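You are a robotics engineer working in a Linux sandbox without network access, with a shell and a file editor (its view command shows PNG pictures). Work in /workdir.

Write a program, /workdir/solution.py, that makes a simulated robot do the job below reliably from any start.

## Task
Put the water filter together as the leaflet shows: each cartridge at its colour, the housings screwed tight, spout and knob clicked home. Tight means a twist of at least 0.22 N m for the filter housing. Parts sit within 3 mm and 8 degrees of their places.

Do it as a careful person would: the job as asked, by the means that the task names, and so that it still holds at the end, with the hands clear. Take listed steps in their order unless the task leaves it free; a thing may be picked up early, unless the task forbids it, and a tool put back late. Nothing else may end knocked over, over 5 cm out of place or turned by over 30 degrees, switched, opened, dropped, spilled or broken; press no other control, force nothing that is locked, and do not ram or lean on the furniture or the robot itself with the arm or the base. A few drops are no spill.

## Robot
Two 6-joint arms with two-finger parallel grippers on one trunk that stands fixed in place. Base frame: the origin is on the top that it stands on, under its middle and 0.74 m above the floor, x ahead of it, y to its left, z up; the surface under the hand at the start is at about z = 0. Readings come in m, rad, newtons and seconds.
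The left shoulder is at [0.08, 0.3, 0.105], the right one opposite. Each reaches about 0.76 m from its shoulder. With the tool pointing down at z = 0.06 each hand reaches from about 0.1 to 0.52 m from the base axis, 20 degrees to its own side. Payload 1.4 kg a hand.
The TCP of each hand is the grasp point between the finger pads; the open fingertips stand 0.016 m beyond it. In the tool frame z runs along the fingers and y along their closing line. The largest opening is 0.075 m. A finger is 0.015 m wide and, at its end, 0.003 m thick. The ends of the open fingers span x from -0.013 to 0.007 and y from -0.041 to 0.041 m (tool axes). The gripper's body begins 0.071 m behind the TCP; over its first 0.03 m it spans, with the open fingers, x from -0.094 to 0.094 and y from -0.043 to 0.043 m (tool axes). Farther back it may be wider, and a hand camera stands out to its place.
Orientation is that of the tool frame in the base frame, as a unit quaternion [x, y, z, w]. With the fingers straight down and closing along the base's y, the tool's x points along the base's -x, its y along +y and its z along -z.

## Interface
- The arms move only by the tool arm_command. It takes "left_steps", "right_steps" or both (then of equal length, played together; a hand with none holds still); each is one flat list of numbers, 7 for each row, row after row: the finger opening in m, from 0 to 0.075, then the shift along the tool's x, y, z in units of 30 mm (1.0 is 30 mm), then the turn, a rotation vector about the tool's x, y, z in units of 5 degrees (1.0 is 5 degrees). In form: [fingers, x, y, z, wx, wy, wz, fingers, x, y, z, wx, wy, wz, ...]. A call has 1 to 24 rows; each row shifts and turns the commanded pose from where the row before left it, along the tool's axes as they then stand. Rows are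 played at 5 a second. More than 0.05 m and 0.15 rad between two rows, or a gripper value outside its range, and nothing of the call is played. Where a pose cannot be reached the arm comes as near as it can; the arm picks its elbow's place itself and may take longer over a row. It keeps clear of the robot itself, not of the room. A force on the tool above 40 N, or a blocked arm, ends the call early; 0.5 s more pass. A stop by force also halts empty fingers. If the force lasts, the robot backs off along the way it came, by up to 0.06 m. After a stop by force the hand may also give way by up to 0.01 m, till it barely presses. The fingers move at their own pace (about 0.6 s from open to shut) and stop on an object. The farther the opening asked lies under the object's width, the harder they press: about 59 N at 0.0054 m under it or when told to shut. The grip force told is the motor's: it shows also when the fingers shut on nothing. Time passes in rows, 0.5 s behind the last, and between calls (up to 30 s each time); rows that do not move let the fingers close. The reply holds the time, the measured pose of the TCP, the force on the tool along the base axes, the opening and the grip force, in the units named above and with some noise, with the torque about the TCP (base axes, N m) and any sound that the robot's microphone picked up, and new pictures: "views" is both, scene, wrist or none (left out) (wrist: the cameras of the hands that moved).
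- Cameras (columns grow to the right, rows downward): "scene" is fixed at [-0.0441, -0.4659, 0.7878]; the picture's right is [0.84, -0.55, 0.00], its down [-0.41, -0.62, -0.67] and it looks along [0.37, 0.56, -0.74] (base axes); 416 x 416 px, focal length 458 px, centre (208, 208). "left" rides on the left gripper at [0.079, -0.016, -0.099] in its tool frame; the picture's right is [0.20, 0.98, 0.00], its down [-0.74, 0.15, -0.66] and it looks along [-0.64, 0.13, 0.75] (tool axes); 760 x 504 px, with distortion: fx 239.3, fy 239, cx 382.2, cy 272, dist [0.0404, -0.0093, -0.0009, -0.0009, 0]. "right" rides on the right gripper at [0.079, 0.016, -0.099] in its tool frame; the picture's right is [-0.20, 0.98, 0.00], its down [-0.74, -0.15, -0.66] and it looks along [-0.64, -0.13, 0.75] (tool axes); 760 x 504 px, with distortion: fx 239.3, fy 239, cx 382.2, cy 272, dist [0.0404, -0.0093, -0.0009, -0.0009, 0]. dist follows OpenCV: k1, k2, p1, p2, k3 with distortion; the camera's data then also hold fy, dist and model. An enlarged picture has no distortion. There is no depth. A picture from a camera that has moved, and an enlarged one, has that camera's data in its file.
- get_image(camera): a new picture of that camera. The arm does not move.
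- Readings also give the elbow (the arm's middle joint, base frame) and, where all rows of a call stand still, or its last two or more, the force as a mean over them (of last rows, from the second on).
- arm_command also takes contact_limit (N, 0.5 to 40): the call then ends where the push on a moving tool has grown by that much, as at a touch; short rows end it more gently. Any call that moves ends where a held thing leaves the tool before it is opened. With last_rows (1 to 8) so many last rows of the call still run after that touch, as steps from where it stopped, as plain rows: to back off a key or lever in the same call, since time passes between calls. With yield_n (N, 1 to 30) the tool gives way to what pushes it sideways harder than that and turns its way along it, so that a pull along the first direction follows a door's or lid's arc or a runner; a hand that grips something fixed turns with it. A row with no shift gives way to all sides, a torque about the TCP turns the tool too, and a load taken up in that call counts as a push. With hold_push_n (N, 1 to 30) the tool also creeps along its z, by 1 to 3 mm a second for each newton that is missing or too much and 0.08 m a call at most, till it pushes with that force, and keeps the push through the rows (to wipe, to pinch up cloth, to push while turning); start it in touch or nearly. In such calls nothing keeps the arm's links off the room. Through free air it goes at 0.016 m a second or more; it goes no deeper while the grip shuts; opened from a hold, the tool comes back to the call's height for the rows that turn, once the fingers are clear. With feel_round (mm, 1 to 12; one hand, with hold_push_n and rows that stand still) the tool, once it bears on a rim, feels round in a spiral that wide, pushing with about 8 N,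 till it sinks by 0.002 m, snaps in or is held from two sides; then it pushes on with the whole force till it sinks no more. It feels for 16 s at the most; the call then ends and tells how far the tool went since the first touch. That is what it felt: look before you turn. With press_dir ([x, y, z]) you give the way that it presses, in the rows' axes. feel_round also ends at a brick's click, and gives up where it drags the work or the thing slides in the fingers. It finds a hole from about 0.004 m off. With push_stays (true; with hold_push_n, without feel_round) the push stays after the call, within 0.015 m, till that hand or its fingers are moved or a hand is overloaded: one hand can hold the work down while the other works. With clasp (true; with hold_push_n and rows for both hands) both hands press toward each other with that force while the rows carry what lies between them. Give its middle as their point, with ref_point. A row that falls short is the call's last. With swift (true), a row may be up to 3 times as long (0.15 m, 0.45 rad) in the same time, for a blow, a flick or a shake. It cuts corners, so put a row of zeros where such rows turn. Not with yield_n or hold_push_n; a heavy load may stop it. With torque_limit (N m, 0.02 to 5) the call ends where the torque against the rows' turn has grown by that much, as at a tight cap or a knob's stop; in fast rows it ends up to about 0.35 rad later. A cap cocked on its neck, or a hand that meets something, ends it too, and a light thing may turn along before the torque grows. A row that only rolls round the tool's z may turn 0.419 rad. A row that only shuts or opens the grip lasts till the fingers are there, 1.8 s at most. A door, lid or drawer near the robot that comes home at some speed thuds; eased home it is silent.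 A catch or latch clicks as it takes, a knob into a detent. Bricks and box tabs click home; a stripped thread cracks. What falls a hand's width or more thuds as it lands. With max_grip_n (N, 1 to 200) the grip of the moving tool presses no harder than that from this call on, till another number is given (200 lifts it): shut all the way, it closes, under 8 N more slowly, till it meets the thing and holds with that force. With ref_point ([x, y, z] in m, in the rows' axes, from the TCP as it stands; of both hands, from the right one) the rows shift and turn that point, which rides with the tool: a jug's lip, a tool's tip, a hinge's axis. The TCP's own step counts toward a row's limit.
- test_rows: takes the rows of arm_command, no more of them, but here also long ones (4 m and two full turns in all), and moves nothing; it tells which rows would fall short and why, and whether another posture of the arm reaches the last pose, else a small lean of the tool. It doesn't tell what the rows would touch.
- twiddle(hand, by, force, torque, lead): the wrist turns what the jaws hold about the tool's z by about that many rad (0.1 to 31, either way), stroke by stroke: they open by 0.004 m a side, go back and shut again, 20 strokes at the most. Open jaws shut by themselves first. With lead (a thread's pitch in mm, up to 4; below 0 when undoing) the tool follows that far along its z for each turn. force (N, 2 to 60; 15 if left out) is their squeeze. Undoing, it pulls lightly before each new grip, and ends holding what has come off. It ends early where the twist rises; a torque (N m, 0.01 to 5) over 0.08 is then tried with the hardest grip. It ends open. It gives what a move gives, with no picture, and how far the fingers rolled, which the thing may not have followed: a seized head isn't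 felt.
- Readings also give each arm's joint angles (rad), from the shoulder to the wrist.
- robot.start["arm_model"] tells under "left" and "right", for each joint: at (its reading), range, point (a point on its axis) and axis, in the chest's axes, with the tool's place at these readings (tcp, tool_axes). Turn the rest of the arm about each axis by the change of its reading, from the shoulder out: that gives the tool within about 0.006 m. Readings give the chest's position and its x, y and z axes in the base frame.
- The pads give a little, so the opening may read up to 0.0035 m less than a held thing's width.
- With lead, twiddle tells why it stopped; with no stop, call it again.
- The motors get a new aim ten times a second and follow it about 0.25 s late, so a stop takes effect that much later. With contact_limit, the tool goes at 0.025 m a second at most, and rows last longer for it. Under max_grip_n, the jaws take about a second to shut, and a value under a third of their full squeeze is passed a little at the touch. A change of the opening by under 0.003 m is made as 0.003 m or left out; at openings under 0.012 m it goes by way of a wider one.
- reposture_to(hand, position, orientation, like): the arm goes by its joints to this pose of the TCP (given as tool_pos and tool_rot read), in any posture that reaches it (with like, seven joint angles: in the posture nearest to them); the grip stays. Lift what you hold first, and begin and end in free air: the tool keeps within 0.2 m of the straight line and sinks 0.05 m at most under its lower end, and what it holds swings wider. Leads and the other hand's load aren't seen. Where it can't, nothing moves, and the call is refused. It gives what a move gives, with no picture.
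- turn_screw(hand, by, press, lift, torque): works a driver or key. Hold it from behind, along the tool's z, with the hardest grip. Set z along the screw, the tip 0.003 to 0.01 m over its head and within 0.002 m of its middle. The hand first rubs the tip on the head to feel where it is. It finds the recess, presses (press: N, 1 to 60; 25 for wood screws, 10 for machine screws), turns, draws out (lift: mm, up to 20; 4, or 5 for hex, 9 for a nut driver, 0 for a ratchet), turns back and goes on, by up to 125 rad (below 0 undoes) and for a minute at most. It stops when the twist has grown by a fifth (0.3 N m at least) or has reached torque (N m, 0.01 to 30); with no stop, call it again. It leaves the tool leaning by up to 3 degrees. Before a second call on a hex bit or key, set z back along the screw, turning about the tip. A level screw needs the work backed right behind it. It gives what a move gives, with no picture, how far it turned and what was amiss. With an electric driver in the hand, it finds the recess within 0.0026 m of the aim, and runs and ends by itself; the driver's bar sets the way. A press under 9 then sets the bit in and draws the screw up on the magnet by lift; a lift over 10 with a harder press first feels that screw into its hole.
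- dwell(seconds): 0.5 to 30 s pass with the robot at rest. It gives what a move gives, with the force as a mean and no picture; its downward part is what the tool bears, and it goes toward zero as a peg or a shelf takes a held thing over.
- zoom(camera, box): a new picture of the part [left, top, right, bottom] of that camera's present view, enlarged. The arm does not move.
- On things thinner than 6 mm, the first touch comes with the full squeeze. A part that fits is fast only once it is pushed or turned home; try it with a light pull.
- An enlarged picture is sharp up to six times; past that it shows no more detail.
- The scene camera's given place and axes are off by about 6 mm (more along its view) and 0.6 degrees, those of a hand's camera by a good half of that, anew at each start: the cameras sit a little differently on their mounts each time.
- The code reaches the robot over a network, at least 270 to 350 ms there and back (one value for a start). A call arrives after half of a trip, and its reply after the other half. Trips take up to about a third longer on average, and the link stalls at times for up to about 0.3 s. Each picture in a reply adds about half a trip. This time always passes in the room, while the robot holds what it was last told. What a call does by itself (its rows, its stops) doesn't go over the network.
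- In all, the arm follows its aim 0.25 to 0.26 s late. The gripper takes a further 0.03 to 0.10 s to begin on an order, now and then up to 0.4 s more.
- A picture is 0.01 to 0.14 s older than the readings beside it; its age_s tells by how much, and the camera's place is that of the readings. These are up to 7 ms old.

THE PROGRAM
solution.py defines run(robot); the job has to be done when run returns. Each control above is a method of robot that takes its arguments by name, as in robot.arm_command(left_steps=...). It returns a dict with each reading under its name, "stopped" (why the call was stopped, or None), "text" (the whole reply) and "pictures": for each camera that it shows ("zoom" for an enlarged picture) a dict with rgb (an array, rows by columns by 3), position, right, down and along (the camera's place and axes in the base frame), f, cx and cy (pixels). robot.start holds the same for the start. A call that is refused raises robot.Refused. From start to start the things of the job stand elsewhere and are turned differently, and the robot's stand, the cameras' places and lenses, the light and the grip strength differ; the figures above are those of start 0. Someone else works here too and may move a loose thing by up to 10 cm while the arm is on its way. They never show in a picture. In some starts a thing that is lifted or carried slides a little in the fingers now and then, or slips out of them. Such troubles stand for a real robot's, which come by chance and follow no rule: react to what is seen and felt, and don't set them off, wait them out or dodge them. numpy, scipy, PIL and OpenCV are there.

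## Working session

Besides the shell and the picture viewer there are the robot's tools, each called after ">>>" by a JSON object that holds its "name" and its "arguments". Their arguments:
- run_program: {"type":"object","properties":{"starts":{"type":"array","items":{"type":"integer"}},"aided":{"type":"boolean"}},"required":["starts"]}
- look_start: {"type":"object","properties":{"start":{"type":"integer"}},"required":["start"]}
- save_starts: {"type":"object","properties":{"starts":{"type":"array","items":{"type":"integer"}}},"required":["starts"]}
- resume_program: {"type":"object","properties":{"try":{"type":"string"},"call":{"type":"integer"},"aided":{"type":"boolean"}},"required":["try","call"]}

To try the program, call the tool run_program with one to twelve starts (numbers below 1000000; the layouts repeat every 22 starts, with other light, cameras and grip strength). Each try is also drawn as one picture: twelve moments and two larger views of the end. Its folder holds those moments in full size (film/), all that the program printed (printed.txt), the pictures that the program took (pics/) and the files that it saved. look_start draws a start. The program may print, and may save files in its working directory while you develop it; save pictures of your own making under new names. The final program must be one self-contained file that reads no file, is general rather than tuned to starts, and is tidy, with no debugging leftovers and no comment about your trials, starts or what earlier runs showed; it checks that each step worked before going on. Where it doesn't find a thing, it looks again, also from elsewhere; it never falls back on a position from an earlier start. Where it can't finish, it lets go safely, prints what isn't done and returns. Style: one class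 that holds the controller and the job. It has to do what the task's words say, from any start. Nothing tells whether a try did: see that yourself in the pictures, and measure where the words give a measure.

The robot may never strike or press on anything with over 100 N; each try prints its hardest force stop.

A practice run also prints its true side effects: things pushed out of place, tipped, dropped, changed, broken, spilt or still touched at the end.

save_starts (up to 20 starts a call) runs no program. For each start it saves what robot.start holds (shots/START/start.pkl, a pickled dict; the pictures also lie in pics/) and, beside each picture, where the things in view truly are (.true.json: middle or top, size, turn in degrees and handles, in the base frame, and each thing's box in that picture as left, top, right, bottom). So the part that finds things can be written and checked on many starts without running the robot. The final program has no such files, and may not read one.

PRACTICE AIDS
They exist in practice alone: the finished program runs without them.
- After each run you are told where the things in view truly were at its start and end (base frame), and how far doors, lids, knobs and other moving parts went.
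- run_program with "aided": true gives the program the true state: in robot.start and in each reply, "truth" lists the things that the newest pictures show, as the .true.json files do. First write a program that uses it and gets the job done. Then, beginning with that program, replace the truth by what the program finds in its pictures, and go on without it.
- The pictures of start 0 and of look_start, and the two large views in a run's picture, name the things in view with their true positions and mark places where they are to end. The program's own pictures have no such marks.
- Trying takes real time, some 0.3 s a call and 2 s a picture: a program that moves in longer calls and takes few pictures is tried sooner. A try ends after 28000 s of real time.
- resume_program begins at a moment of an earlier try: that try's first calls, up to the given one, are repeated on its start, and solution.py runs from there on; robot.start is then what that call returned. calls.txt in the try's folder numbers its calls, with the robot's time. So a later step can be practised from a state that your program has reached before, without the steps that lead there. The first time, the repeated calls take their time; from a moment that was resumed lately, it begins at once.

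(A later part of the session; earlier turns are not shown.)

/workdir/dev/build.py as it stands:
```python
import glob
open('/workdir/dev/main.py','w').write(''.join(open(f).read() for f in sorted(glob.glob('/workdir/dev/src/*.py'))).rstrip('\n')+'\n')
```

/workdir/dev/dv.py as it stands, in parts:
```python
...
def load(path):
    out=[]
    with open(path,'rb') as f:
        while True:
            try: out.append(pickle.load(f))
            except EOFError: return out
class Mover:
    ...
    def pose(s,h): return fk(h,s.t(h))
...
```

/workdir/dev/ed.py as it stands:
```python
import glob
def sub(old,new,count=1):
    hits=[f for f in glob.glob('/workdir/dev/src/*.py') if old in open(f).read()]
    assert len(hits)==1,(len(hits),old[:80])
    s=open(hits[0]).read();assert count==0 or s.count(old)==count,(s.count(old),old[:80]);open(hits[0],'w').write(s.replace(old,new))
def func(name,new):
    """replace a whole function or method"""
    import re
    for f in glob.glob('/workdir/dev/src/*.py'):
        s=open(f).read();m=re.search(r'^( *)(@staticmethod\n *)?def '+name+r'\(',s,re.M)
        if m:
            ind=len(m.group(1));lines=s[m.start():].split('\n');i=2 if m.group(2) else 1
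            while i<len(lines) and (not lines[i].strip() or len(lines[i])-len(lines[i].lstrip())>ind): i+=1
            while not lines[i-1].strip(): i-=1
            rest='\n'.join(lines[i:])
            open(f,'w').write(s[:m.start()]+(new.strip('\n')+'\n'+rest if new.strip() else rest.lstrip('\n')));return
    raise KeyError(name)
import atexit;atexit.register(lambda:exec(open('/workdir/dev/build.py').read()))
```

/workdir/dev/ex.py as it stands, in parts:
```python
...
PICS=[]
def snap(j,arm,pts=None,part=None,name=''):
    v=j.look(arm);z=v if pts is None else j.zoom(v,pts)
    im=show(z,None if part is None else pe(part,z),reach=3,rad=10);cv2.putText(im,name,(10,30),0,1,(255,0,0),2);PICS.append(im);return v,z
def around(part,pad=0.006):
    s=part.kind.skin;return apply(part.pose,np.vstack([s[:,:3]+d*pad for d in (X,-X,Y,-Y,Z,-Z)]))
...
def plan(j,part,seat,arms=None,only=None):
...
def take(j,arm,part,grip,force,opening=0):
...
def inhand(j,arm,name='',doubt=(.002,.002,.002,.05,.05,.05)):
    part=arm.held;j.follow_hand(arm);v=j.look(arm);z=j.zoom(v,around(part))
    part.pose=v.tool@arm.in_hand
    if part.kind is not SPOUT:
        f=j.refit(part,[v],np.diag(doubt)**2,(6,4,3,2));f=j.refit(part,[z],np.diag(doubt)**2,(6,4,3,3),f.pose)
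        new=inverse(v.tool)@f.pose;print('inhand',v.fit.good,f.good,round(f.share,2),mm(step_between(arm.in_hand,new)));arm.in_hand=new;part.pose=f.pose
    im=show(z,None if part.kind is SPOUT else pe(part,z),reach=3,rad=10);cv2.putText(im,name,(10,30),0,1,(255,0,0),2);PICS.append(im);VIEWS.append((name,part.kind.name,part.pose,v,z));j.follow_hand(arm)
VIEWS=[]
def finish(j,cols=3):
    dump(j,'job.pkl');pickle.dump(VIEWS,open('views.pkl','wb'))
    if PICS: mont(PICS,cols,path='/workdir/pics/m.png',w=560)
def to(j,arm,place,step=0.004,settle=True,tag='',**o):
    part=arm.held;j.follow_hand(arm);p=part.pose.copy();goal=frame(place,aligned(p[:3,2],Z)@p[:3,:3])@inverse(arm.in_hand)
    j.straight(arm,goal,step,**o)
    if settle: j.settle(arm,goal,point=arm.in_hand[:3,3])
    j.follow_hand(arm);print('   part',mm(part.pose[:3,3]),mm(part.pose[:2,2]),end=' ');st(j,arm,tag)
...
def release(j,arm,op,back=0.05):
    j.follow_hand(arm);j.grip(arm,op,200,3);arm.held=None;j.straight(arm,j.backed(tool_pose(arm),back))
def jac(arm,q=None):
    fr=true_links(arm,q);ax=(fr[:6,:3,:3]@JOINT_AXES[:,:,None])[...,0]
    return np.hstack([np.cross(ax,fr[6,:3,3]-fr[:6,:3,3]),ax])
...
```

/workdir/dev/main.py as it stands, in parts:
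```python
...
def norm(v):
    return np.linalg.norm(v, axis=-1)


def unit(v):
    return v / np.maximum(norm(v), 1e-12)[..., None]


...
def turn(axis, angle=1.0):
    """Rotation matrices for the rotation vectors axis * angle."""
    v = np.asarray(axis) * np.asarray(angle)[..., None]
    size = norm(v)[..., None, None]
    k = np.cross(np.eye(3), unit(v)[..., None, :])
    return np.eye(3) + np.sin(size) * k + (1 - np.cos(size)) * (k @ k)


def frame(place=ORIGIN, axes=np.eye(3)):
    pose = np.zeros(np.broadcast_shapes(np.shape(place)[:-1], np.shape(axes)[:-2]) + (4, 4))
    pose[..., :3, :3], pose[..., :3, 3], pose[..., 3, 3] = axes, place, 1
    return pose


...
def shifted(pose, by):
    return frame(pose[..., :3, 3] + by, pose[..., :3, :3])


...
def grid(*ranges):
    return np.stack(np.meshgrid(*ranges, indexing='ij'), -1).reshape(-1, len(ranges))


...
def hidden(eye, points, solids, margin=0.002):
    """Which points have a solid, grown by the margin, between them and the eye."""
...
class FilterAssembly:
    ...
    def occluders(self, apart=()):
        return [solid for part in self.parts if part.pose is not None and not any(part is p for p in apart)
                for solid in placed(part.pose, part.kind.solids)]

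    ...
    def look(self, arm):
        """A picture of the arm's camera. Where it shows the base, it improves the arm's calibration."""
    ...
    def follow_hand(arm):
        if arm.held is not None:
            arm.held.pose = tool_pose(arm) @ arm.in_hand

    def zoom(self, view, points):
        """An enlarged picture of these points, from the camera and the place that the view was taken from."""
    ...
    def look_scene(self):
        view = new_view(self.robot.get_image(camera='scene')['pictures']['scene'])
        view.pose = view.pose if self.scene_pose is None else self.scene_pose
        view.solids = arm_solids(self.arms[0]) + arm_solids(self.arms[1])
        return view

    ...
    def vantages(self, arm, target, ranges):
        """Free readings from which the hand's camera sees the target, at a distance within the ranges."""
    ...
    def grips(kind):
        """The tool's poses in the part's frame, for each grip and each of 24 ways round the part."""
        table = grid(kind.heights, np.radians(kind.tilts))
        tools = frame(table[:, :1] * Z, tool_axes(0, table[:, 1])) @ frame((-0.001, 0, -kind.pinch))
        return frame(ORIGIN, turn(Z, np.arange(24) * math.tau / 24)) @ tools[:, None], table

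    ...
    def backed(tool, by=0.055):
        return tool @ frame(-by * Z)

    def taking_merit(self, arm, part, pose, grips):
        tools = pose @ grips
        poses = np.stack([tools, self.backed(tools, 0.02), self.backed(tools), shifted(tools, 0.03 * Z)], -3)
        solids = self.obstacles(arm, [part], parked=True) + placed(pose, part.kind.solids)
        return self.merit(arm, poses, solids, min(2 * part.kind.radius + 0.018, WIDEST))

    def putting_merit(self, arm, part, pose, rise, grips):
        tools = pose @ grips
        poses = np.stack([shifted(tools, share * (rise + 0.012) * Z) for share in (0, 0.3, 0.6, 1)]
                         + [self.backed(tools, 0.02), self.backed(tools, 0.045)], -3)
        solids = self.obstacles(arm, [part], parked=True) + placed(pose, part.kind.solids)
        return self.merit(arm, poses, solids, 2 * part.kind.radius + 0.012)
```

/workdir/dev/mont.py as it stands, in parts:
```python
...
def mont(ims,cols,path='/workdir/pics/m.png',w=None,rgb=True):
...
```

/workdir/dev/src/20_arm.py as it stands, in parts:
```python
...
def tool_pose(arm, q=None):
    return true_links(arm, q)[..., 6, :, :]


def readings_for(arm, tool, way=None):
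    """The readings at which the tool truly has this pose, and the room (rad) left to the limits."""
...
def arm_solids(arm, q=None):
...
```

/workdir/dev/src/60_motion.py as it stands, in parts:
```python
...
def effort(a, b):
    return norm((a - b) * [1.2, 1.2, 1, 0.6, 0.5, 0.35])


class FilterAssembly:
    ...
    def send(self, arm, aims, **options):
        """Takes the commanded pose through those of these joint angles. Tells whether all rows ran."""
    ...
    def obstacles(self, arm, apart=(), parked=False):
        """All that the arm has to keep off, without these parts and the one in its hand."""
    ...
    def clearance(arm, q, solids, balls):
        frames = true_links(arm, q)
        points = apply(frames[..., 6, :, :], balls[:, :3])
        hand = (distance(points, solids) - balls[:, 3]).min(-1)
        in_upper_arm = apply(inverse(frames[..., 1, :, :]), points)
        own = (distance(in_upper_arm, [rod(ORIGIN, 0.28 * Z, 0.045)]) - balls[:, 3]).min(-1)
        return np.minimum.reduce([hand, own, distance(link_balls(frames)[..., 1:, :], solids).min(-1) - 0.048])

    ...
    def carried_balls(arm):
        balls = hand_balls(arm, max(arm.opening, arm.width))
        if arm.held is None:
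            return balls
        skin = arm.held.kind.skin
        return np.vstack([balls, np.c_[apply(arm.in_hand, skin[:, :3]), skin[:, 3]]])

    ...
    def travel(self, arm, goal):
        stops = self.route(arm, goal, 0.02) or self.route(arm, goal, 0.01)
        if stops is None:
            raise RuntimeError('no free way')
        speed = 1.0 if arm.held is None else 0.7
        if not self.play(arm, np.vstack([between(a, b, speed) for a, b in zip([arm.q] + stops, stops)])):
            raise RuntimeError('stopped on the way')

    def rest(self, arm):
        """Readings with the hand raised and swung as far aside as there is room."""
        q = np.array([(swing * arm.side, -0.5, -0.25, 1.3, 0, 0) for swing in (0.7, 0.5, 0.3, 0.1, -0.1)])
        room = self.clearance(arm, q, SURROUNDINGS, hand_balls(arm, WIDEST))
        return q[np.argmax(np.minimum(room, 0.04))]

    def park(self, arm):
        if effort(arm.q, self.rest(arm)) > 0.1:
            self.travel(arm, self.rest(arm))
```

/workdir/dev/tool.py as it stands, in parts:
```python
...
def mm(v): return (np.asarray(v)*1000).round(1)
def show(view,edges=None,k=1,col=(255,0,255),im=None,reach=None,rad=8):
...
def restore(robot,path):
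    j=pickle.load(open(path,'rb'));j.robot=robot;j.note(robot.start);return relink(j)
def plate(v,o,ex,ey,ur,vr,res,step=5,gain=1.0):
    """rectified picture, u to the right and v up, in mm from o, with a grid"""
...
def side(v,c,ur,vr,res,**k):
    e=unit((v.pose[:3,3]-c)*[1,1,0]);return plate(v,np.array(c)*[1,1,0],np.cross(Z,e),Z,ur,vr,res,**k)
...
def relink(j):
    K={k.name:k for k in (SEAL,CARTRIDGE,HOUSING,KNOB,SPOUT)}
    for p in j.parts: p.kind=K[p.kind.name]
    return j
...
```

>>> {"name": "resume_program", "arguments": {"try": "021_start8", "call": 278, "aided": true}}

```text
start 8: the program ran to its end; ended at 636 s after 65 calls; force stops 0; side effects: none; picture: runs/022_start8/film.png
truly, at the start (base frame, m): housing seal middle [0.415, 0.29, 0.021], turned -90.0 degrees; sediment cartridge middle [0.216, 0.329, 0.055], turned 89.0 degrees; housing seal middle [0.415, 0.198, 0.021], turned -90.0 degrees; carbon cartridge middle [0.342, 0.396, 0.055], turned 93.0 degrees; housing seal middle [0.415, 0.106, 0.021], turned -90.0 degrees; ceramic cartridge middle [0.219, 0.428, 0.055], turned 101.0 degrees; filter housing middle [0.245, -0.13, 0.066], turned -90.0 degrees; filter housing middle [0.245, -0.22, 0.066], turned -90.0 degrees; filter housing middle [0.34, -0.175, 0.066], turned -90.0 degrees; filter spout middle [0.43, -0.098, 0.087], turned -90.0 degrees; flow knob middle [0.501, 0.069, 0.021], turned 6.0 degrees; grey filter board middle [0.355, 0.095, 0.014], turned -90.0 degrees; water filter base middle [0.28, 0.095, 0.046], turned -90.0 degrees; leaflet middle [0.643, 0.167, 0.133], turned -87.0 degrees
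truly, at the end (base frame, m): sediment cartridge middle [0.216, 0.329, 0.055], turned 89.0 degrees; housing seal middle [0.28, 0.135, 0.048], turned -115.0 degrees; carbon cartridge middle [0.28, 0.136, 0.107], turned 22.0 degrees; housing seal middle [0.415, 0.106, 0.021], turned -90.0 degrees; ceramic cartridge middle [0.219, 0.428, 0.055], turned 100.0 degrees; filter housing middle [0.245, -0.13, 0.066], turned -90.0 degrees; filter housing middle [0.28, 0.136, 0.106], turned -127.0 degrees; filter spout middle [0.43, -0.099, 0.087], turned -90.0 degrees; flow knob middle [0.501, 0.069, 0.021], turned 6.0 degrees; water filter base middle [0.266, 0.101, 0.046], turned -112.0 degrees; grey filter board middle [0.355, 0.095, 0.014], turned -90.0 degrees; leaflet middle [0.643, 0.167, 0.133], turned -87.0 degrees
8 [(0.22, -0.34), (0.28, -0.39), (0.14, -0.2), (0.32, -0.44), (0.29, -0.35)] 8.2 
   TRUE {'name': 'filter housing', 'centre': [0.28, 0.133, 0.106], 'yaw': -99.0, 'tilt': 0, 'foot_top_z': [0.05, 0.162]}
14 [(0.43, -0.55), (0.55, -0.65), (0.31, -0.45), (0.6, -0.71), (0.55, -0.6)] 16.4 
   TRUE {'name': 'filter housing', 'centre': [0.28, 0.133, 0.106], 'yaw': -100.0, 'tilt': 0, 'foot_top_z': [0.05, 0.162]}
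20 [(0.38, -0.51), (0.64, -0.68), (0.45, -0.49), (0.61, -0.69), (0.65, -0.83)] 21.0 
   TRUE {'name': 'filter housing', 'centre': [0.28, 0.133, 0.106], 'yaw': -101.0, 'tilt': 0, 'foot_top_z': [0.05, 0.162]}
28 [(0.46, -0.57), (0.88, -1.05), (0.77, -0.88), (0.62, -0.73), (0.88, -0.97)] 27.8 
   TRUE {'name': 'filter housing', 'centre': [0.28, 0.133, 0.106], 'yaw': -102.0, 'tilt': 0, 'foot_top_z': [0.05, 0.162]}
40 [(0.63, -0.72), (1.26, -1.39), (0.91, -1.05), (0.57, -0.71), (1.17, -1.34)] 33.5 
   TRUE {'name': 'filter housing', 'centre': [0.28, 0.134, 0.106], 'yaw': -103.0, 'tilt': 0, 'foot_top_z': [0.05, 0.162]}
200 [(1.12, -1.19), (1.16, -1.3), (1.39, -1.47), (1.18, -1.33), (1.33, -1.53)] 54.9 
   TRUE {'name': 'filter housing', 'centre': [0.28, 0.136, 0.106], 'yaw': -127.0, 'tilt': 0, 'foot_top_z': [0.05, 0.162]}
```

```bash
cd /workdir && cat >> dev/ex.py <<'E'
def extra(j): return [l for l in j.reply['text'].split('\n') if not l.startswith(('left','right','chest','time'))]
def press(j,arm,forces,down,limit=0.02):
    """feed-forward push; the believed part goes down by `down` besides"""
    j.follow_hand(arm);part=arm.held;t0=tool_pose(arm);p0=part.pose[:3,3].copy();lag=np.clip(arm.aim-arm.q,*arm.slack)
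    for f in forces:
        j.follow_hand(arm);tool=shifted(t0,(tool_pose(arm)[2,3]-t0[2,3]-down)*Z);q=readings_for(arm,tool)[0]
        F=-f*Z;w=np.r_[F,np.cross(p0-t0[:3,3],F)];tau=jac(arm)@w
        aim=q+tau/STIFFNESS+FRICTION*np.tanh(tau/STIFFNESS/FRICTION)
        n=int(effort(aim,arm.aim)/0.025)+1
        ok=j.send(arm,np.vstack([np.linspace(arm.aim,aim,n+1)[1:],aim,aim]));j.follow_hand(arm)
        print(f,'part',mm(part.pose[:3,3]),mm(part.pose[:2,2]),'F',j.reply.get(arm.name+'_mean force'),j.reply[arm.name+'_ft_torque'],j.reply['stopped'] or '',*extra(j))
        if not ok or p0[2]-part.pose[2,3]>limit: break
    n=int(effort(arm.q,arm.aim)/0.04)+1;j.send(arm,np.vstack([np.linspace(arm.aim,arm.q,n+1)[1:],arm.q]));j.follow_hand(arm);print('relaxed',mm(part.pose[:3,3]),mm(part.pose[:2,2]))
E
cat > solution.py <<'E'
import sys; sys.path.insert(0,'/workdir/dev')
from ex import *
def run(robot):
    robot=Log(robot);j=restore(robot,'/workdir/runs/021_start8/job.pkl');L,R=j.arms
    try:
        j.parts[8].pose=frame(NECKS[1]+0.004*Z)
        release(j,L,0.07,0.04)
        j.parts.append(Record(kind=HOUSING,colour='blue',pose=frame(NECKS[2]+0.004*Z),done=True))
        part=j.parts[10];seat=frame(STEM)
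        arm,g,g2=plan(j,part,seat,only=lambda h,t:abs(t)<20)
        take(j,arm,part,g,40)
        inhand(j,arm,'knob')
        j.travel(arm,readings_for(arm,shifted(seat@g2,0.035*Z))[0]);inhand(j,arm,'over')
        to(j,arm,STEM+0.019*Z);inhand(j,arm,'19');to(j,arm,STEM+0.016*Z)
        to(j,arm,STEM+0.008*Z,settle=False,load=0)
        press(j,arm,[1,3,6,9,12,16,20,25],0.001)
        snap(j,arm,around(part),part,'down')
        release(j,arm,0.04,0.03);part.pose=seat;v,z=snap(j,arm,around(part),part,'up');VIEWS.append(('up','knob',seat,v,z))
    finally: finish(j)
E
```

```text
(no output)
```

>>> {"name": "resume_program", "arguments": {"try": "021_start8", "call": 278}}

```text
start 8: the program ran to its end; ended at 592 s after 43 calls; force stops 0; side effects: none; picture: runs/023_start8/film.png
truly, at the start (base frame, m): housing seal middle [0.415, 0.29, 0.021], turned -90.0 degrees; sediment cartridge middle [0.216, 0.329, 0.055], turned 89.0 degrees; housing seal middle [0.415, 0.198, 0.021], turned -90.0 degrees; carbon cartridge middle [0.342, 0.396, 0.055], turned 93.0 degrees; housing seal middle [0.415, 0.106, 0.021], turned -90.0 degrees; ceramic cartridge middle [0.219, 0.428, 0.055], turned 101.0 degrees; filter housing middle [0.245, -0.13, 0.066], turned -90.0 degrees; filter housing middle [0.245, -0.22, 0.066], turned -90.0 degrees; filter housing middle [0.34, -0.175, 0.066], turned -90.0 degrees; filter spout middle [0.43, -0.098, 0.087], turned -90.0 degrees; flow knob middle [0.501, 0.069, 0.021], turned 6.0 degrees; grey filter board middle [0.355, 0.095, 0.014], turned -90.0 degrees; water filter base middle [0.28, 0.095, 0.046], turned -90.0 degrees; leaflet middle [0.643, 0.167, 0.133], turned -87.0 degrees
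truly, at the end (base frame, m): housing seal middle [0.416, 0.289, 0.021], turned -88.0 degrees; housing seal middle [0.28, 0.132, 0.048], turned -90.0 degrees; carbon cartridge middle [0.28, 0.133, 0.107], turned 44.0 degrees; housing seal middle [0.415, 0.106, 0.021], turned -90.0 degrees; filter housing middle [0.245, -0.13, 0.066], turned -90.0 degrees; filter housing middle [0.245, -0.22, 0.066], turned -90.0 degrees; filter housing middle [0.28, 0.133, 0.106], turned -99.0 degrees; filter spout middle [0.43, -0.099, 0.087], turned -90.0 degrees; flow knob middle [0.254, -0.019, 0.06], turned 0.0 degrees; water filter base middle [0.28, 0.095, 0.046], turned -90.0 degrees; grey filter board middle [0.355, 0.095, 0.014], turned -90.0 degrees; leaflet middle [0.643, 0.167, 0.133], turned -87.0 degrees
plan 0.57 left [ 0.013  -0.2618]
refit 44 16 0.47 [-1.7  0.2 -0.6 -0.2 -0.   0. ]
err [-0.5 -0.3 -0.5  1.4 -0.3  0.4] [ 0.1 -0.2  0.3 -0.7  0.2  0. ]
shut [217.1 -27.9  30.3] w 25.1 g 37.8 F [-2.3, 1.3, 0.6] 
lift [215.5 -26.3  52.2] w 25.1 g 37.9 F [0.0, -0.6, -2.1] 
inhand 37 12 0.52 [-0.6  0.2 -0.9  3.5  2.2  1. ]
inhand 53 12 0.52 [ 0.3 -0.2  0.   0.5 -1.6  0.1]
   part [ -25.4 -114.    63.4] [-1.9  2.1]  [ -27.6 -115.1   83.6] w 25.1 g 37.6 F [1.5, -3.9, 0.9] 
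inhand 44 12 0.52 [ 0.2 -0.1 -0.  -1.9  1.7 -0.5]
   part [ -25.7 -113.1   61.9] [-1.6 -3.8]  [ -27.9 -114.5   82. ] w 25.1 g 37.6 F [0.1, 0.1, -1.2] 
   part [ -25.6 -113.2   56.8] [-2.5 -0.5]  [ -27.9 -114.5   76.9] w 25.1 g 37.3 F [-0.7, -0.2, 1.3] 
1 part [ -25.8 -112.5   54.9] [-1.5 -4.2] F [0.66, 0.61, 0.49] [0.04, -0.01, -0.02] 
3 part [ -25.6 -112.8   53.5] [-0.2 -1.5] F [0.32, -1.1, 5.21] [0.05, 0.02, 0.03] 
6 part [ -26.3 -113.4   53. ] [1.2 0.9] F [0.7, -2.88, 9.36] [0.08, 0.06, 0.0] 
9 part [ -26.9 -113.1   52.1] [-1.4  2.3] F [0.65, -2.8, 12.96] [0.08, 0.05, 0.0] 
12 part [ -26.9 -113.3   51.4] [-1.4  2.3] F [0.1, -0.2, 14.38] [0.09, 0.06, -0.03] 
16 part [ -27.2 -113.7   50. ] [0.9 2.6] F [0.05, 0.83, 17.58] [0.26, 0.18, 0.03]  heard: snap
20 part [ -27.5 -112.6   48.5] [3.3 1.3] F [0.43, -1.47, 22.88] [0.2, 0.12, 0.0] 
25 part [ -28.4 -112.3   47.2] [4.7 3.7] F [0.14, -1.74, 27.59] [0.27, -0.01, -0.01] 
relaxed [ -25.3 -112.9   52.8] [-10.7   7.1]
```

View /workdir/pics/m.png

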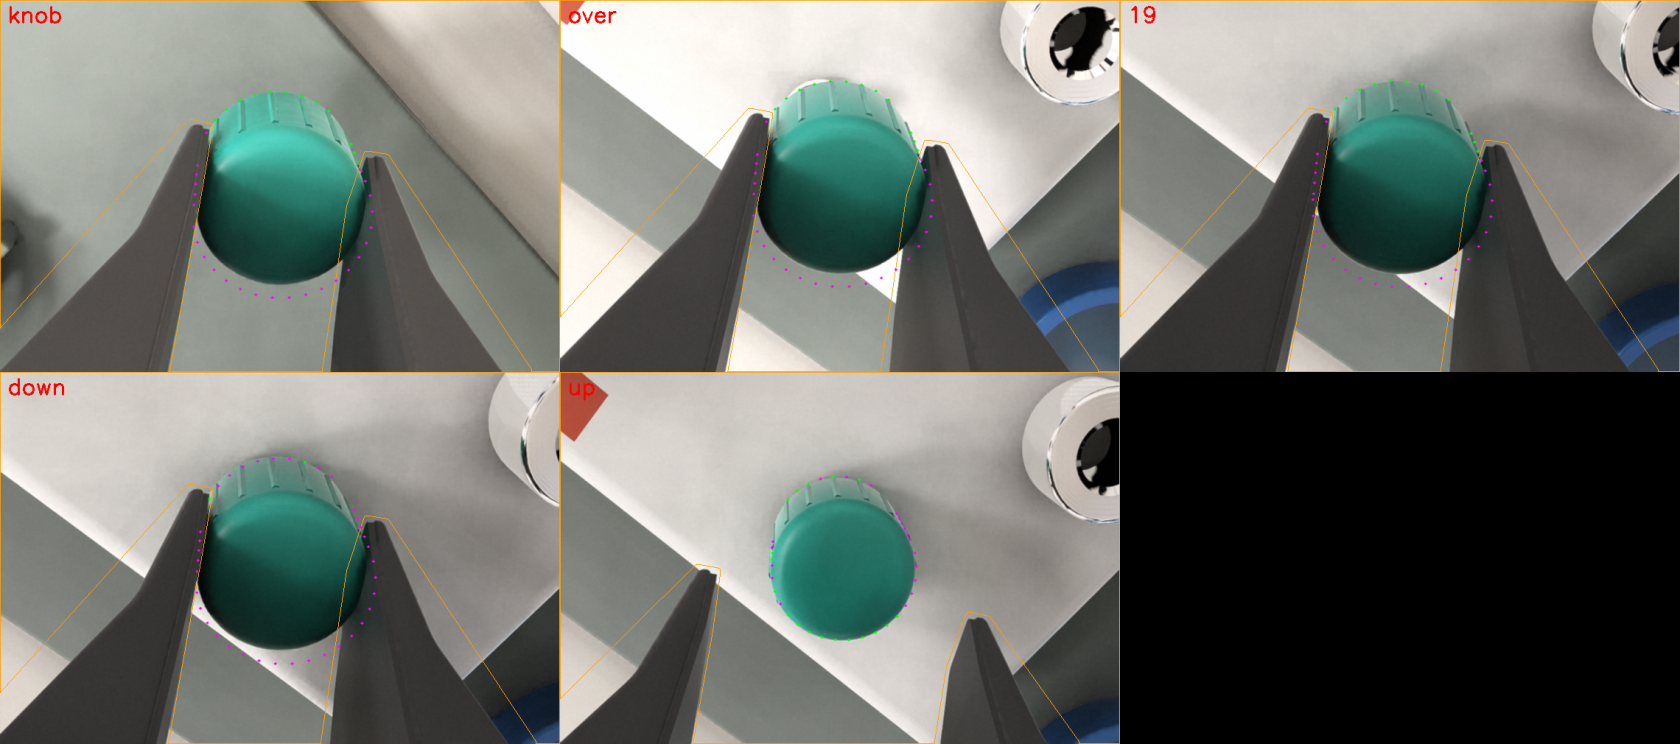

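```bash
cd /workdir/dev; cat > /tmp/p.py <<'E'
import sys; sys.path.insert(0,'/workdir/dev')
from ex import *
for n,a,r in load('/workdir/runs/023_start8/log.pkl'):
    if 'heard' in r.get('text',''): print({k:v for k,v in r.items() if not k.startswith(('left','right','chest','text'))})
j=relink(pickle.load(open('/workdir/runs/023_start8/job.pkl','rb')))
SPOUT.heights=(0.036,0.06,0.08,0.1,0.11);SPOUT.tilts=range(-60,61,10)
part=j.parts[9];g,t=j.grips(SPOUT);seat=frame(SOCKET,turn(Z,-math.pi/2));print(part.pose)
for a in j.arms:
    m=np.minimum(j.taking_merit(a,part,part.pose,g),j.putting_merit(a,part,seat,0.021,g))
    for i in range(len(t)):
        if m[i].max()>0: print(a.name,t[i,0],round(math.degrees(t[i,1])),np.nonzero(m[i]>0)[0]*15,m[i].max().round(2))
E
python3 /tmp/p.py
```

```text
{'stopped': None, 'time': 580.9, 'heard': 'snap', 'pictures': {}}
[[ 0.      1.      0.      0.15  ]
 [-0.9976  0.     -0.0698 -0.1587]
 [-0.0698  0.      0.9976  0.0127]
 [ 0.      0.      0.      1.    ]]
left 0.06 -30 [285] 0.53
left 0.08 -40 [285] 0.53
left 0.08 40 [30] 0.58
left 0.1 40 [15 30] 0.67
left 0.1 60 [30] 0.58
left 0.11 40 [15] 0.73
left 0.11 50 [15 30] 0.58
left 0.11 60 [30] 0.56
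right 0.06 -10 [240] 0.29
right 0.08 -30 [240] 0.21
right 0.08 -20 [240] 0.21
right 0.1 20 [165 180] 0.64
right 0.1 30 [180] 0.6
right 0.11 20 [165] 0.64
right 0.11 30 [165 180] 0.85
right 0.11 40 [180] 0.77
right 0.11 50 [180] 0.53
right 0.11 60 [180] 0.45
```

```bash
cd /workdir && cat > solution.py <<'E'
import sys; sys.path.insert(0,'/workdir/dev')
from ex import *
def run(robot):
    robot=Log(robot);j=restore(robot,'/workdir/runs/023_start8/job.pkl');L,R=j.arms
    SPOUT.heights=(0.105,);SPOUT.tilts=(30,)
    try:
        j.parts[10].pose=frame(STEM+0.0035*Z)
        part=j.parts[9];seat=frame(SOCKET,turn(Z,-math.pi/2))
        arm,g,g2=plan(j,part,seat,[R])
        j.park(L);arm.opening=0.04
        j.travel(arm,readings_for(arm,j.backed(part.pose@g,0.09))[0]);v,z=snap(j,arm,around(part),None,'pre');VIEWS.append(('pre','spout',part.pose,v,z))
        take(j,arm,part,g,200)
        inhand(j,arm,'spout')
        j.travel(arm,readings_for(arm,shifted(seat@g2,0.035*Z))[0]);inhand(j,arm,'over')
        to(j,arm,SOCKET+0.024*Z);v,z=snap(j,arm,SOCKET+grid((-.015,.015),(-.015,.015),(0,.08)),None,'tip');VIEWS.append(('tip','spout',part.pose,v,z))
        v=j.look(L);VIEWS.append(('left','spout',part.pose,v,j.zoom(v,around(part))))
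        v=j.look_scene();z=j.zoom(v,around(part));VIEWS.append(('scene','spout',part.pose,v,z));PICS.append(show(z))
    finally: finish(j)
E
```

```text
(no output)
```

>>> {"name": "resume_program", "arguments": {"try": "023_start8", "call": 321}}

```text
start 8: the program crashed; ended at 592 s after 0 calls; force stops 0; side effects: none; picture: runs/024_start8/film.png
truly, at the start (base frame, m): housing seal middle [0.415, 0.29, 0.021], turned -90.0 degrees; sediment cartridge middle [0.216, 0.329, 0.055], turned 89.0 degrees; housing seal middle [0.415, 0.198, 0.021], turned -90.0 degrees; carbon cartridge middle [0.342, 0.396, 0.055], turned 93.0 degrees; housing seal middle [0.415, 0.106, 0.021], turned -90.0 degrees; ceramic cartridge middle [0.219, 0.428, 0.055], turned 101.0 degrees; filter housing middle [0.245, -0.13, 0.066], turned -90.0 degrees; filter housing middle [0.245, -0.22, 0.066], turned -90.0 degrees; filter housing middle [0.34, -0.175, 0.066], turned -90.0 degrees; filter spout middle [0.43, -0.098, 0.087], turned -90.0 degrees; flow knob middle [0.501, 0.069, 0.021], turned 6.0 degrees; grey filter board middle [0.355, 0.095, 0.014], turned -90.0 degrees; water filter base middle [0.28, 0.095, 0.046], turned -90.0 degrees; leaflet middle [0.643, 0.167, 0.133], turned -87.0 degrees
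truly, at the end (base frame, m): housing seal middle [0.416, 0.289, 0.021], turned -88.0 degrees; housing seal middle [0.28, 0.132, 0.048], turned -90.0 degrees; carbon cartridge middle [0.28, 0.133, 0.107], turned 44.0 degrees; housing seal middle [0.415, 0.106, 0.021], turned -90.0 degrees; filter housing middle [0.245, -0.13, 0.066], turned -90.0 degrees; filter housing middle [0.245, -0.22, 0.066], turned -90.0 degrees; filter housing middle [0.28, 0.133, 0.106], turned -99.0 degrees; filter spout middle [0.43, -0.099, 0.087], turned -90.0 degrees; flow knob middle [0.254, -0.019, 0.06], turned 0.0 degrees; water filter base middle [0.28, 0.095, 0.046], turned -90.0 degrees; grey filter board middle [0.355, 0.095, 0.014], turned -90.0 degrees; leaflet middle [0.643, 0.167, 0.133], turned -87.0 degrees
plan 0.76 right [0.105  0.5236]
Traceback (most recent call last):
  File "solution.py", line 10, in run
    j.park(L);arm.opening=0.04
    ~~~~~~^^^
  File "/workdir/dev/main.py", line 801, in park
    self.travel(arm, self.rest(arm))
    ~~~~~~~~~~~^^^^^^^^^^^^^^^^^^^^^
  File "/workdir/dev/main.py", line 788, in travel
    raise RuntimeError('no free way')
RuntimeError: no free way
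```

```bash
cd /workdir/dev; cat > /tmp/e.py <<'E'
import sys; sys.path.insert(0,'/workdir/dev')
from ed import *
func('route','''
    def route(self, arm, goal, room):
        """Readings to pass on the way to the goal, keeping this much room where its ends allow."""
        solids, balls, ends = self.obstacles(arm), self.carried_balls(arm), np.array([arm.q, goal])
        at_ends, tips = self.clearance(arm, ends, solids, balls), tool_pose(arm, ends)[:, :3, 3]

        def advance(a, b):
            """The stretch from a toward b that is free, and whether it gets there."""
            q = np.linspace(a, b, 3 + int(effort(a, b) / 0.03))
            away = norm(tool_pose(arm, q)[:, None, :3, 3] - tips)
            free = self.clearance(arm, q, solids, balls) > np.minimum(room, (at_ends - 0.002 + 0.1 * away).min(1))
            return (q, True) if free[1:].all() else (q[:max(np.argmin(free[1:]), 1)], False)

        def shortened(stops):
            for _ in range(40):
                way = np.vstack([np.linspace(a, b, 4, endpoint=False) for a, b in zip(stops, stops[1:])] + [goal])
                i, k = np.sort(self.random.choice(len(way), 2, replace=False))
                i, k = (i // 4 * 4, (k + 3) // 4 * 4) if self.random.random() < 0.7 else (i, k)
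                shorter = stops[:(i + 3) // 4] + [way[i], way[k]] + stops[k // 4 + 1:]
                costs = [sum(effort(a, b) + 0.2 for a, b in zip(s, s[1:])) for s in (shorter, stops)]
                if costs[0] < costs[1] - 0.01 and advance(way[i], way[k])[1]:
                    stops = shorter
            return stops

        if advance(*ends)[1]:
            return [goal]
        trees = [[[end]] for end in ends]
        for attempt in range(250):
            spread = self.random.uniform(0.1, 0.7) * (self.random.normal(size=6) * 0.7 - [0, 0.5, 0.2, 0, 0, 0])
            target = np.clip(arm.q + self.random.uniform(-0.1, 1.1) * (goal - arm.q) + spread, LOWEST + 0.08, HIGHEST - 0.08)
            if readings_for(arm, tool_pose(arm, target))[1] < 0.04:
                continue
            for tree in trees[::1 if attempt % 2 else -1]:
                branch = min(tree, key=lambda stops: effort(stops[-1], target))
                stretch, there = advance(branch[-1], target)
                target = stretch[-1]
                tree.append(branch + [target] * (len(stretch) > 1))
            if there:
                return shortened(trees[0][-1] + trees[1][-1][-2::-1])[1:]
        return None
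''')
E
python3 /tmp/e.py; cat > /tmp/p.py <<'E'
import sys; sys.path.insert(0,'/workdir/dev')
from ex import *
j=relink(pickle.load(open('/workdir/runs/023_start8/job.pkl','rb')));L,R=j.arms
j.parts[10].pose=frame(STEM+0.0035*Z)
print(j.clearance(L,L.q,j.obstacles(L),j.carried_balls(L)))
for k in range(5):
    t=time.time();r=j.route(L,j.rest(L),0.02);print(time.time()-t,None if r is None else (len(r),sum(effort(a,b) for a,b in zip([L.q]+r,r))),effort(L.q,j.rest(L)))
E
python3 /tmp/p.py
```

```text
0.016225449740886688
0.8721275329589844 (2, np.float64(2.785181958190963)) 2.6609673748301317
0.6346888542175293 (2, np.float64(3.0593834469400587)) 2.6609673748301317
1.4198493957519531 (3, np.float64(2.9961134487371144)) 2.6609673748301317
0.5594744682312012 (2, np.float64(2.9379967874476143)) 2.6609673748301317
0.7164819240570068 (2, np.float64(2.9958525255119755)) 2.6609673748301317
```

>>> {"name": "resume_program", "arguments": {"try": "023_start8", "call": 321}}

```text
start 8: the program ran to its end; ended at 646 s after 32 calls; force stops 0; side effects: purifier spout is still touched; picture: runs/025_start8/film.png
truly, at the start (base frame, m): housing seal middle [0.415, 0.29, 0.021], turned -90.0 degrees; sediment cartridge middle [0.216, 0.329, 0.055], turned 89.0 degrees; housing seal middle [0.415, 0.198, 0.021], turned -90.0 degrees; carbon cartridge middle [0.342, 0.396, 0.055], turned 93.0 degrees; housing seal middle [0.415, 0.106, 0.021], turned -90.0 degrees; ceramic cartridge middle [0.219, 0.428, 0.055], turned 101.0 degrees; filter housing middle [0.245, -0.13, 0.066], turned -90.0 degrees; filter housing middle [0.245, -0.22, 0.066], turned -90.0 degrees; filter housing middle [0.34, -0.175, 0.066], turned -90.0 degrees; filter spout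 middle [0.43, -0.098, 0.087], turned -90.0 degrees; flow knob middle [0.501, 0.069, 0.021], turned 6.0 degrees; grey filter board middle [0.355, 0.095, 0.014], turned -90.0 degrees; water filter base middle [0.28, 0.095, 0.046], turned -90.0 degrees; leaflet middle [0.643, 0.167, 0.133], turned -87.0 degrees
truly, at the end (base frame, m): housing seal middle [0.416, 0.289, 0.021], turned -88.0 degrees; sediment cartridge middle [0.216, 0.329, 0.055], turned 89.0 degrees; housing seal middle [0.28, 0.132, 0.048], turned -90.0 degrees; carbon cartridge middle [0.28, 0.133, 0.107], turned 44.0 degrees; housing seal middle [0.415, 0.106, 0.021], turned -90.0 degrees; ceramic cartridge middle [0.219, 0.428, 0.055], turned 100.0 degrees; filter housing middle [0.245, -0.22, 0.066], turned -90.0 degrees; filter housing middle [0.28, 0.133, 0.106], turned -99.0 degrees; filter spout middle [0.3, -0.075, 0.145], turned -90.0 degrees; flow knob middle [0.254, -0.019, 0.06], turned 0.0 degrees; water filter base middle [0.28, 0.095, 0.046], turned -90.0 degrees; grey filter board middle [0.355, 0.095, 0.014], turned -90.0 degrees; leaflet middle [0.643, 0.167, 0.133], turned -87.0 degrees
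plan 0.76 right [0.105  0.5236]
err [-0.1  0.3 -1.2  1.7 -0.6  0.3] [ 0.3  0.7  2.1  4.  -3.8  0.8]
shut [ 150.2 -165.4  122.1] w 7.8 g 58.1 F [-1.9, -1.6, -0.1] 
lift [ 149.3 -164.9  151.7] w 7.8 g 58.1 F [-4.9, -1.4, -2.7] 
   part [  20.  -139.4   69.1] [-0.1  3.1]  [  20.  -138.1  178.7] w 7.8 g 57.7 F [-1.0, -0.2, -1.0]
```

View /workdir/pics/m.png

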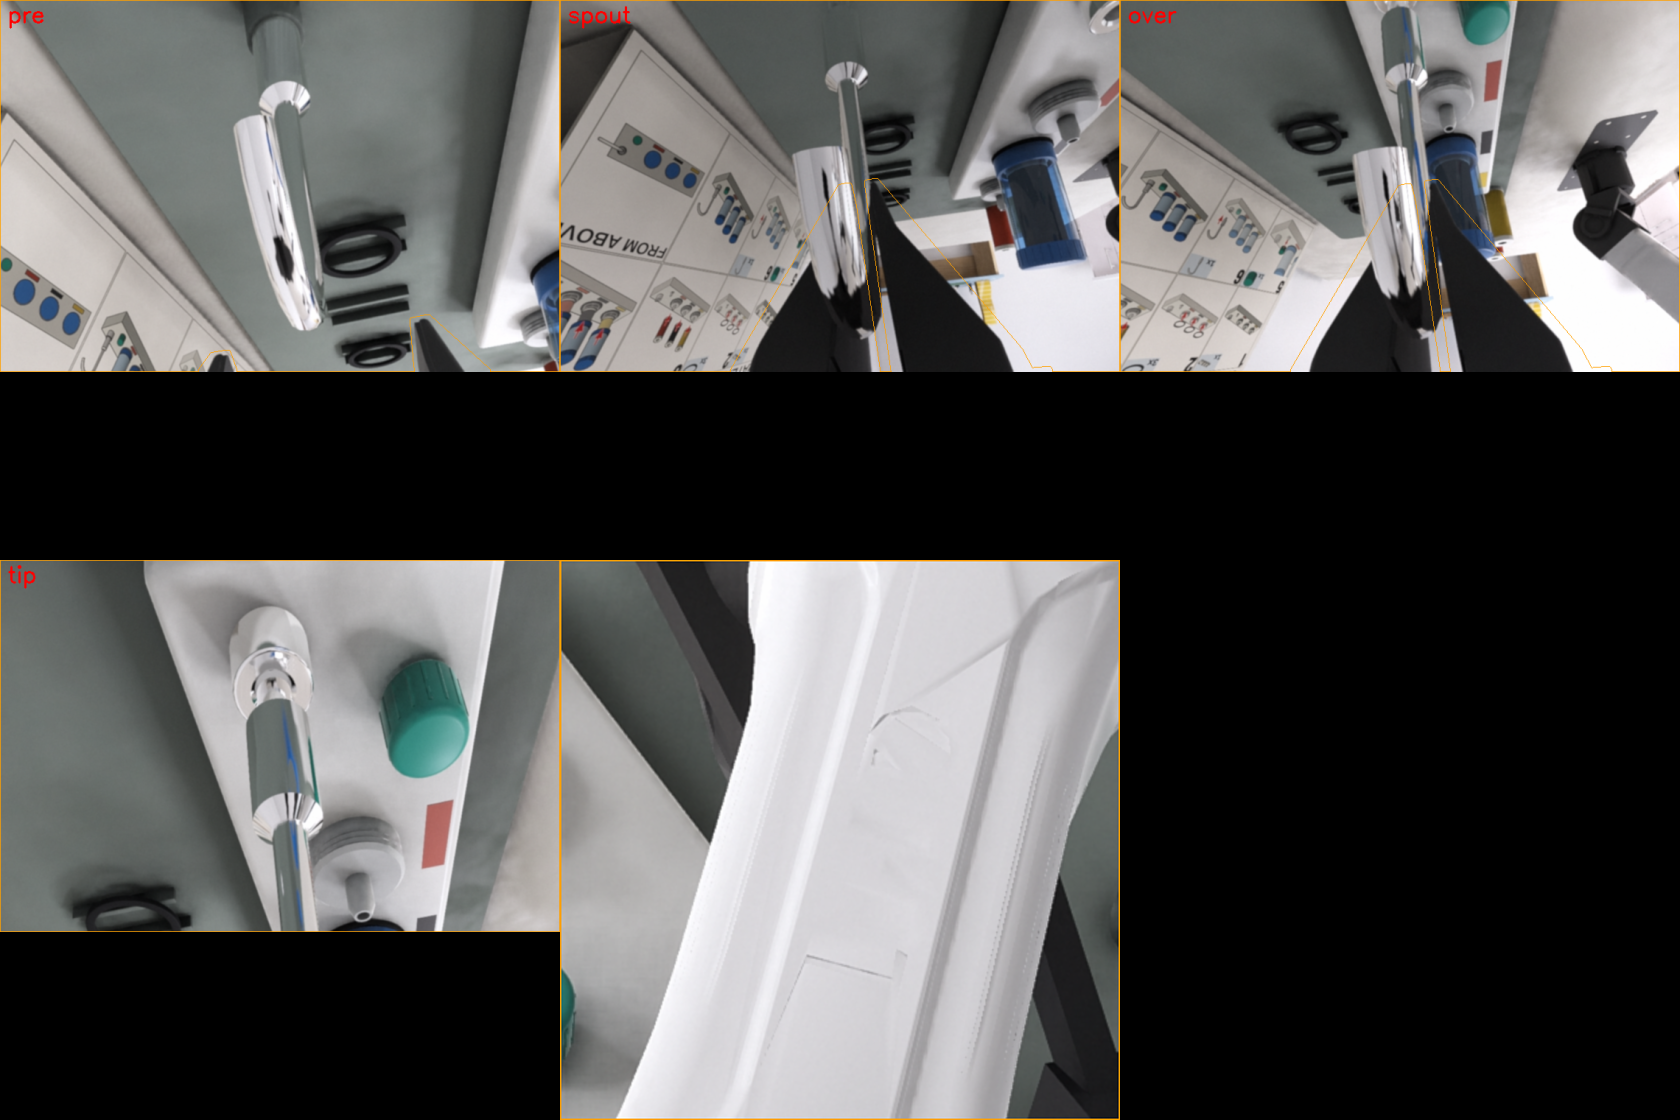

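```bash
cd /workdir && cat > solution.py <<'E'
import sys; sys.path.insert(0,'/workdir/dev')
from ex import *
def run(robot):
    robot=Log(robot);j=restore(robot,'/workdir/runs/025_start8/job.pkl');L,R=j.arms
    try:
        arm=R;part=R.held;j.follow_hand(R)
        q=j.vantages(L,SOCKET+0.04*Z,(0.17,0.3));eye=(tool_pose(L,q)@L.mount)[:,:3,3];d=unit(eye-SOCKET-0.04*Z)
        ok=np.array([not hidden(e,SOCKET+np.array([[0,0,.03],[0,0,.1]]),j.occluders([part])+arm_solids(R)).any() for e in eye]);print(len(q),ok.sum())
        for want in (unit(np.array([-1,0,0.3])),unit(np.array([1,0.3,0.5]))):
            i=np.argmax(d@want-9*~ok);print(mm(eye[i]));j.travel(L,q[i])
            v,z=snap(j,L,around(part),None,'left');print(v.fit.good);VIEWS.append(('left','spout',part.pose,v,z))
        to(j,arm,SOCKET+0.02*Z)
        to(j,arm,SOCKET+0.009*Z,settle=False,load=0)
        press(j,arm,[1,2,4,6,9,12,15,18,22,26],0.001)
        v,z=snap(j,L,around(part),None,'down');VIEWS.append(('down','spout',part.pose,v,z))
        release(j,arm,0.04,0.05);part.pose=frame(SOCKET,turn(Z,-math.pi/2));v,z=snap(j,arm,around(part),None,'up');VIEWS.append(('up','spout',part.pose,v,z))
        j.park(R);v,z=snap(j,L,around(part),None,'end');VIEWS.append(('end','spout',part.pose,v,z))
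        j.park(L);v=j.look_scene();z=j.zoom(v,around(part));VIEWS.append(('scene','spout',part.pose,v,z));PICS.append(show(z)[:276])
    finally: finish(j)
E
```

```text
(no output)
```

>>> {"name": "resume_program", "arguments": {"try": "025_start8", "call": 353}}

```text
start 8: the program ran to its end; ended at 719 s after 39 calls; force stops 0; side effects: none; picture: runs/026_start8/film.png
truly, at the start (base frame, m): housing seal middle [0.415, 0.29, 0.021], turned -90.0 degrees; sediment cartridge middle [0.216, 0.329, 0.055], turned 89.0 degrees; housing seal middle [0.415, 0.198, 0.021], turned -90.0 degrees; carbon cartridge middle [0.342, 0.396, 0.055], turned 93.0 degrees; housing seal middle [0.415, 0.106, 0.021], turned -90.0 degrees; ceramic cartridge middle [0.219, 0.428, 0.055], turned 101.0 degrees; filter housing middle [0.245, -0.13, 0.066], turned -90.0 degrees; filter housing middle [0.245, -0.22, 0.066], turned -90.0 degrees; filter housing middle [0.34, -0.175, 0.066], turned -90.0 degrees; filter spout middle [0.43, -0.098, 0.087], turned -90.0 degrees; flow knob middle [0.501, 0.069, 0.021], turned 6.0 degrees; grey filter board middle [0.355, 0.095, 0.014], turned -90.0 degrees; water filter base middle [0.28, 0.095, 0.046], turned -90.0 degrees; leaflet middle [0.643, 0.167, 0.133], turned -87.0 degrees
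truly, at the end (base frame, m): housing seal middle [0.416, 0.289, 0.021], turned -88.0 degrees; sediment cartridge middle [0.216, 0.329, 0.055], turned 89.0 degrees; housing seal middle [0.28, 0.132, 0.048], turned -90.0 degrees; carbon cartridge middle [0.28, 0.133, 0.107], turned 44.0 degrees; housing seal middle [0.415, 0.106, 0.021], turned -90.0 degrees; ceramic cartridge middle [0.219, 0.428, 0.055], turned 100.0 degrees; filter housing middle [0.245, -0.13, 0.066], turned -90.0 degrees; filter housing middle [0.245, -0.22, 0.066], turned -90.0 degrees; filter housing middle [0.28, 0.133, 0.106], turned -99.0 degrees; filter spout middle [0.3, -0.072, 0.125], turned -91.0 degrees; flow knob middle [0.254, -0.019, 0.06], turned 0.0 degrees
32 23
[-224.4 -117.4  185.4]
73
[137.8  92.6 227.5]
47
   part [  21.  -137.3   65.5] [-0.2 -1.5]  [  21.  -136.5  175.1] w 7.8 g 58.2 F [-0.2, -0.5, -3.5] 
   part [  20.3 -137.    54.7] [1.2 0.2]  [  20.4 -136.   164.3] w 7.8 g 58.2 F [3.3, 0.1, 1.4] 
1 part [  19.2 -137.4   53.2] [3.5 3.3] F [1.64, 0.26, 1.2] [0.09, 0.04, 0.06] 
2 part [  19.3 -137.5   50.6] [4.9 4.7] F [0.96, 0.66, 2.91] [0.04, -0.07, -0.03] 
4 part [  19.3 -137.8   50. ] [2.9 4.7] F [2.1, 1.36, 7.89] [-0.11, -0.09, -0.01] 
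6 part [  19.3 -137.9   49.6] [0.8 6.1] F [1.59, 0.76, 9.34] [-0.07, 0.01, -0.02] 
9 part [  19.7 -138.4   48.9] [-1.9  6.1] F [1.31, 0.73, 12.31] [-0.19, 0.07, 0.01] 
12 part [  19.4 -138.7   48.5] [-0.9  7.8] F [1.7, 0.74, 15.52] [-0.14, 0.09, 0.01] 
15 part [  18.9 -140.    47.9] [ 0.8 12.3] F [0.76, 0.74, 17.47] [-0.14, 0.06, -0.02] 
18 part [  17.7 -141.4   46.4] [ 2.5 13.2] F [0.93, 0.59, 20.09] [-0.14, 0.05, 0.01] 
22 part [  16.4 -141.5   42.8] [ 8.4 16.4] F [1.06, 1.43, 24.05] [-0.12, 0.06, 0.05]  heard: snap
26 part [  16.6 -141.8   40.5] [ 7.7 19.2] F [1.92, 0.49, 29.01] [-0.16, 0.06, 0.05] 
relaxed [  20.6 -135.1   49.1] [-12.3 -10.1]
```

View /workdir/pics/m.png

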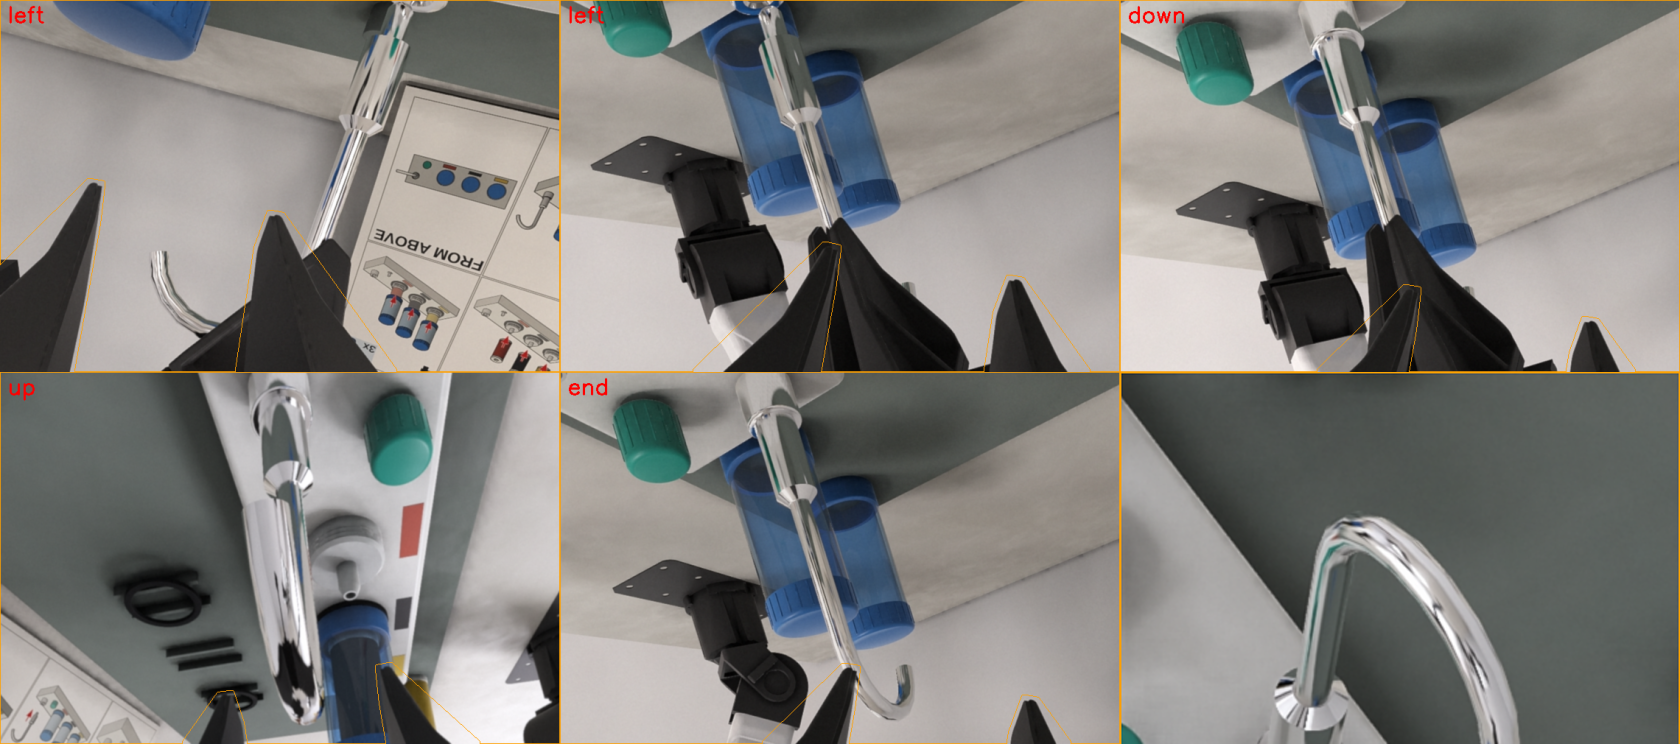

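```bash
cd /workdir/dev; cat > /tmp/p.py <<'E'
import sys; sys.path.insert(0,'/workdir/dev')
from ex import *
V=pickle.load(open('/workdir/runs/026_start8/views.pkl','rb'))
ims=[]
for n,k,pose,v,z in V:
    print(n,mm(z.pose[:3,3]))
o=SOCKET*[1,1,0]
ims.append(plate(V[0][4],o,-Y,Z,(-20,80),(50,230),.2,step=5))
ims.append(plate(V[4][4],o,-Y,Z,(-20,80),(50,230),.2,step=5))
ims.append(side(V[4][4],SOCKET,(-25,25),(40,130),.1,step=2))
ims.append(side(V[0][4],SOCKET,(-25,25),(40,130),.1,step=2))
mont(ims,4,path='/workdir/pics/m.png',w=500)
E
python3 /tmp/p.py
```

```text
left [-225.4 -117.8  185.4]
left [134.   93.9 225.9]
down [135.   94.2 226.7]
up [   9.2 -268.6  239.5]
end [135.5  93.4 226. ]
scene [-274.8 -455.   867. ]
```

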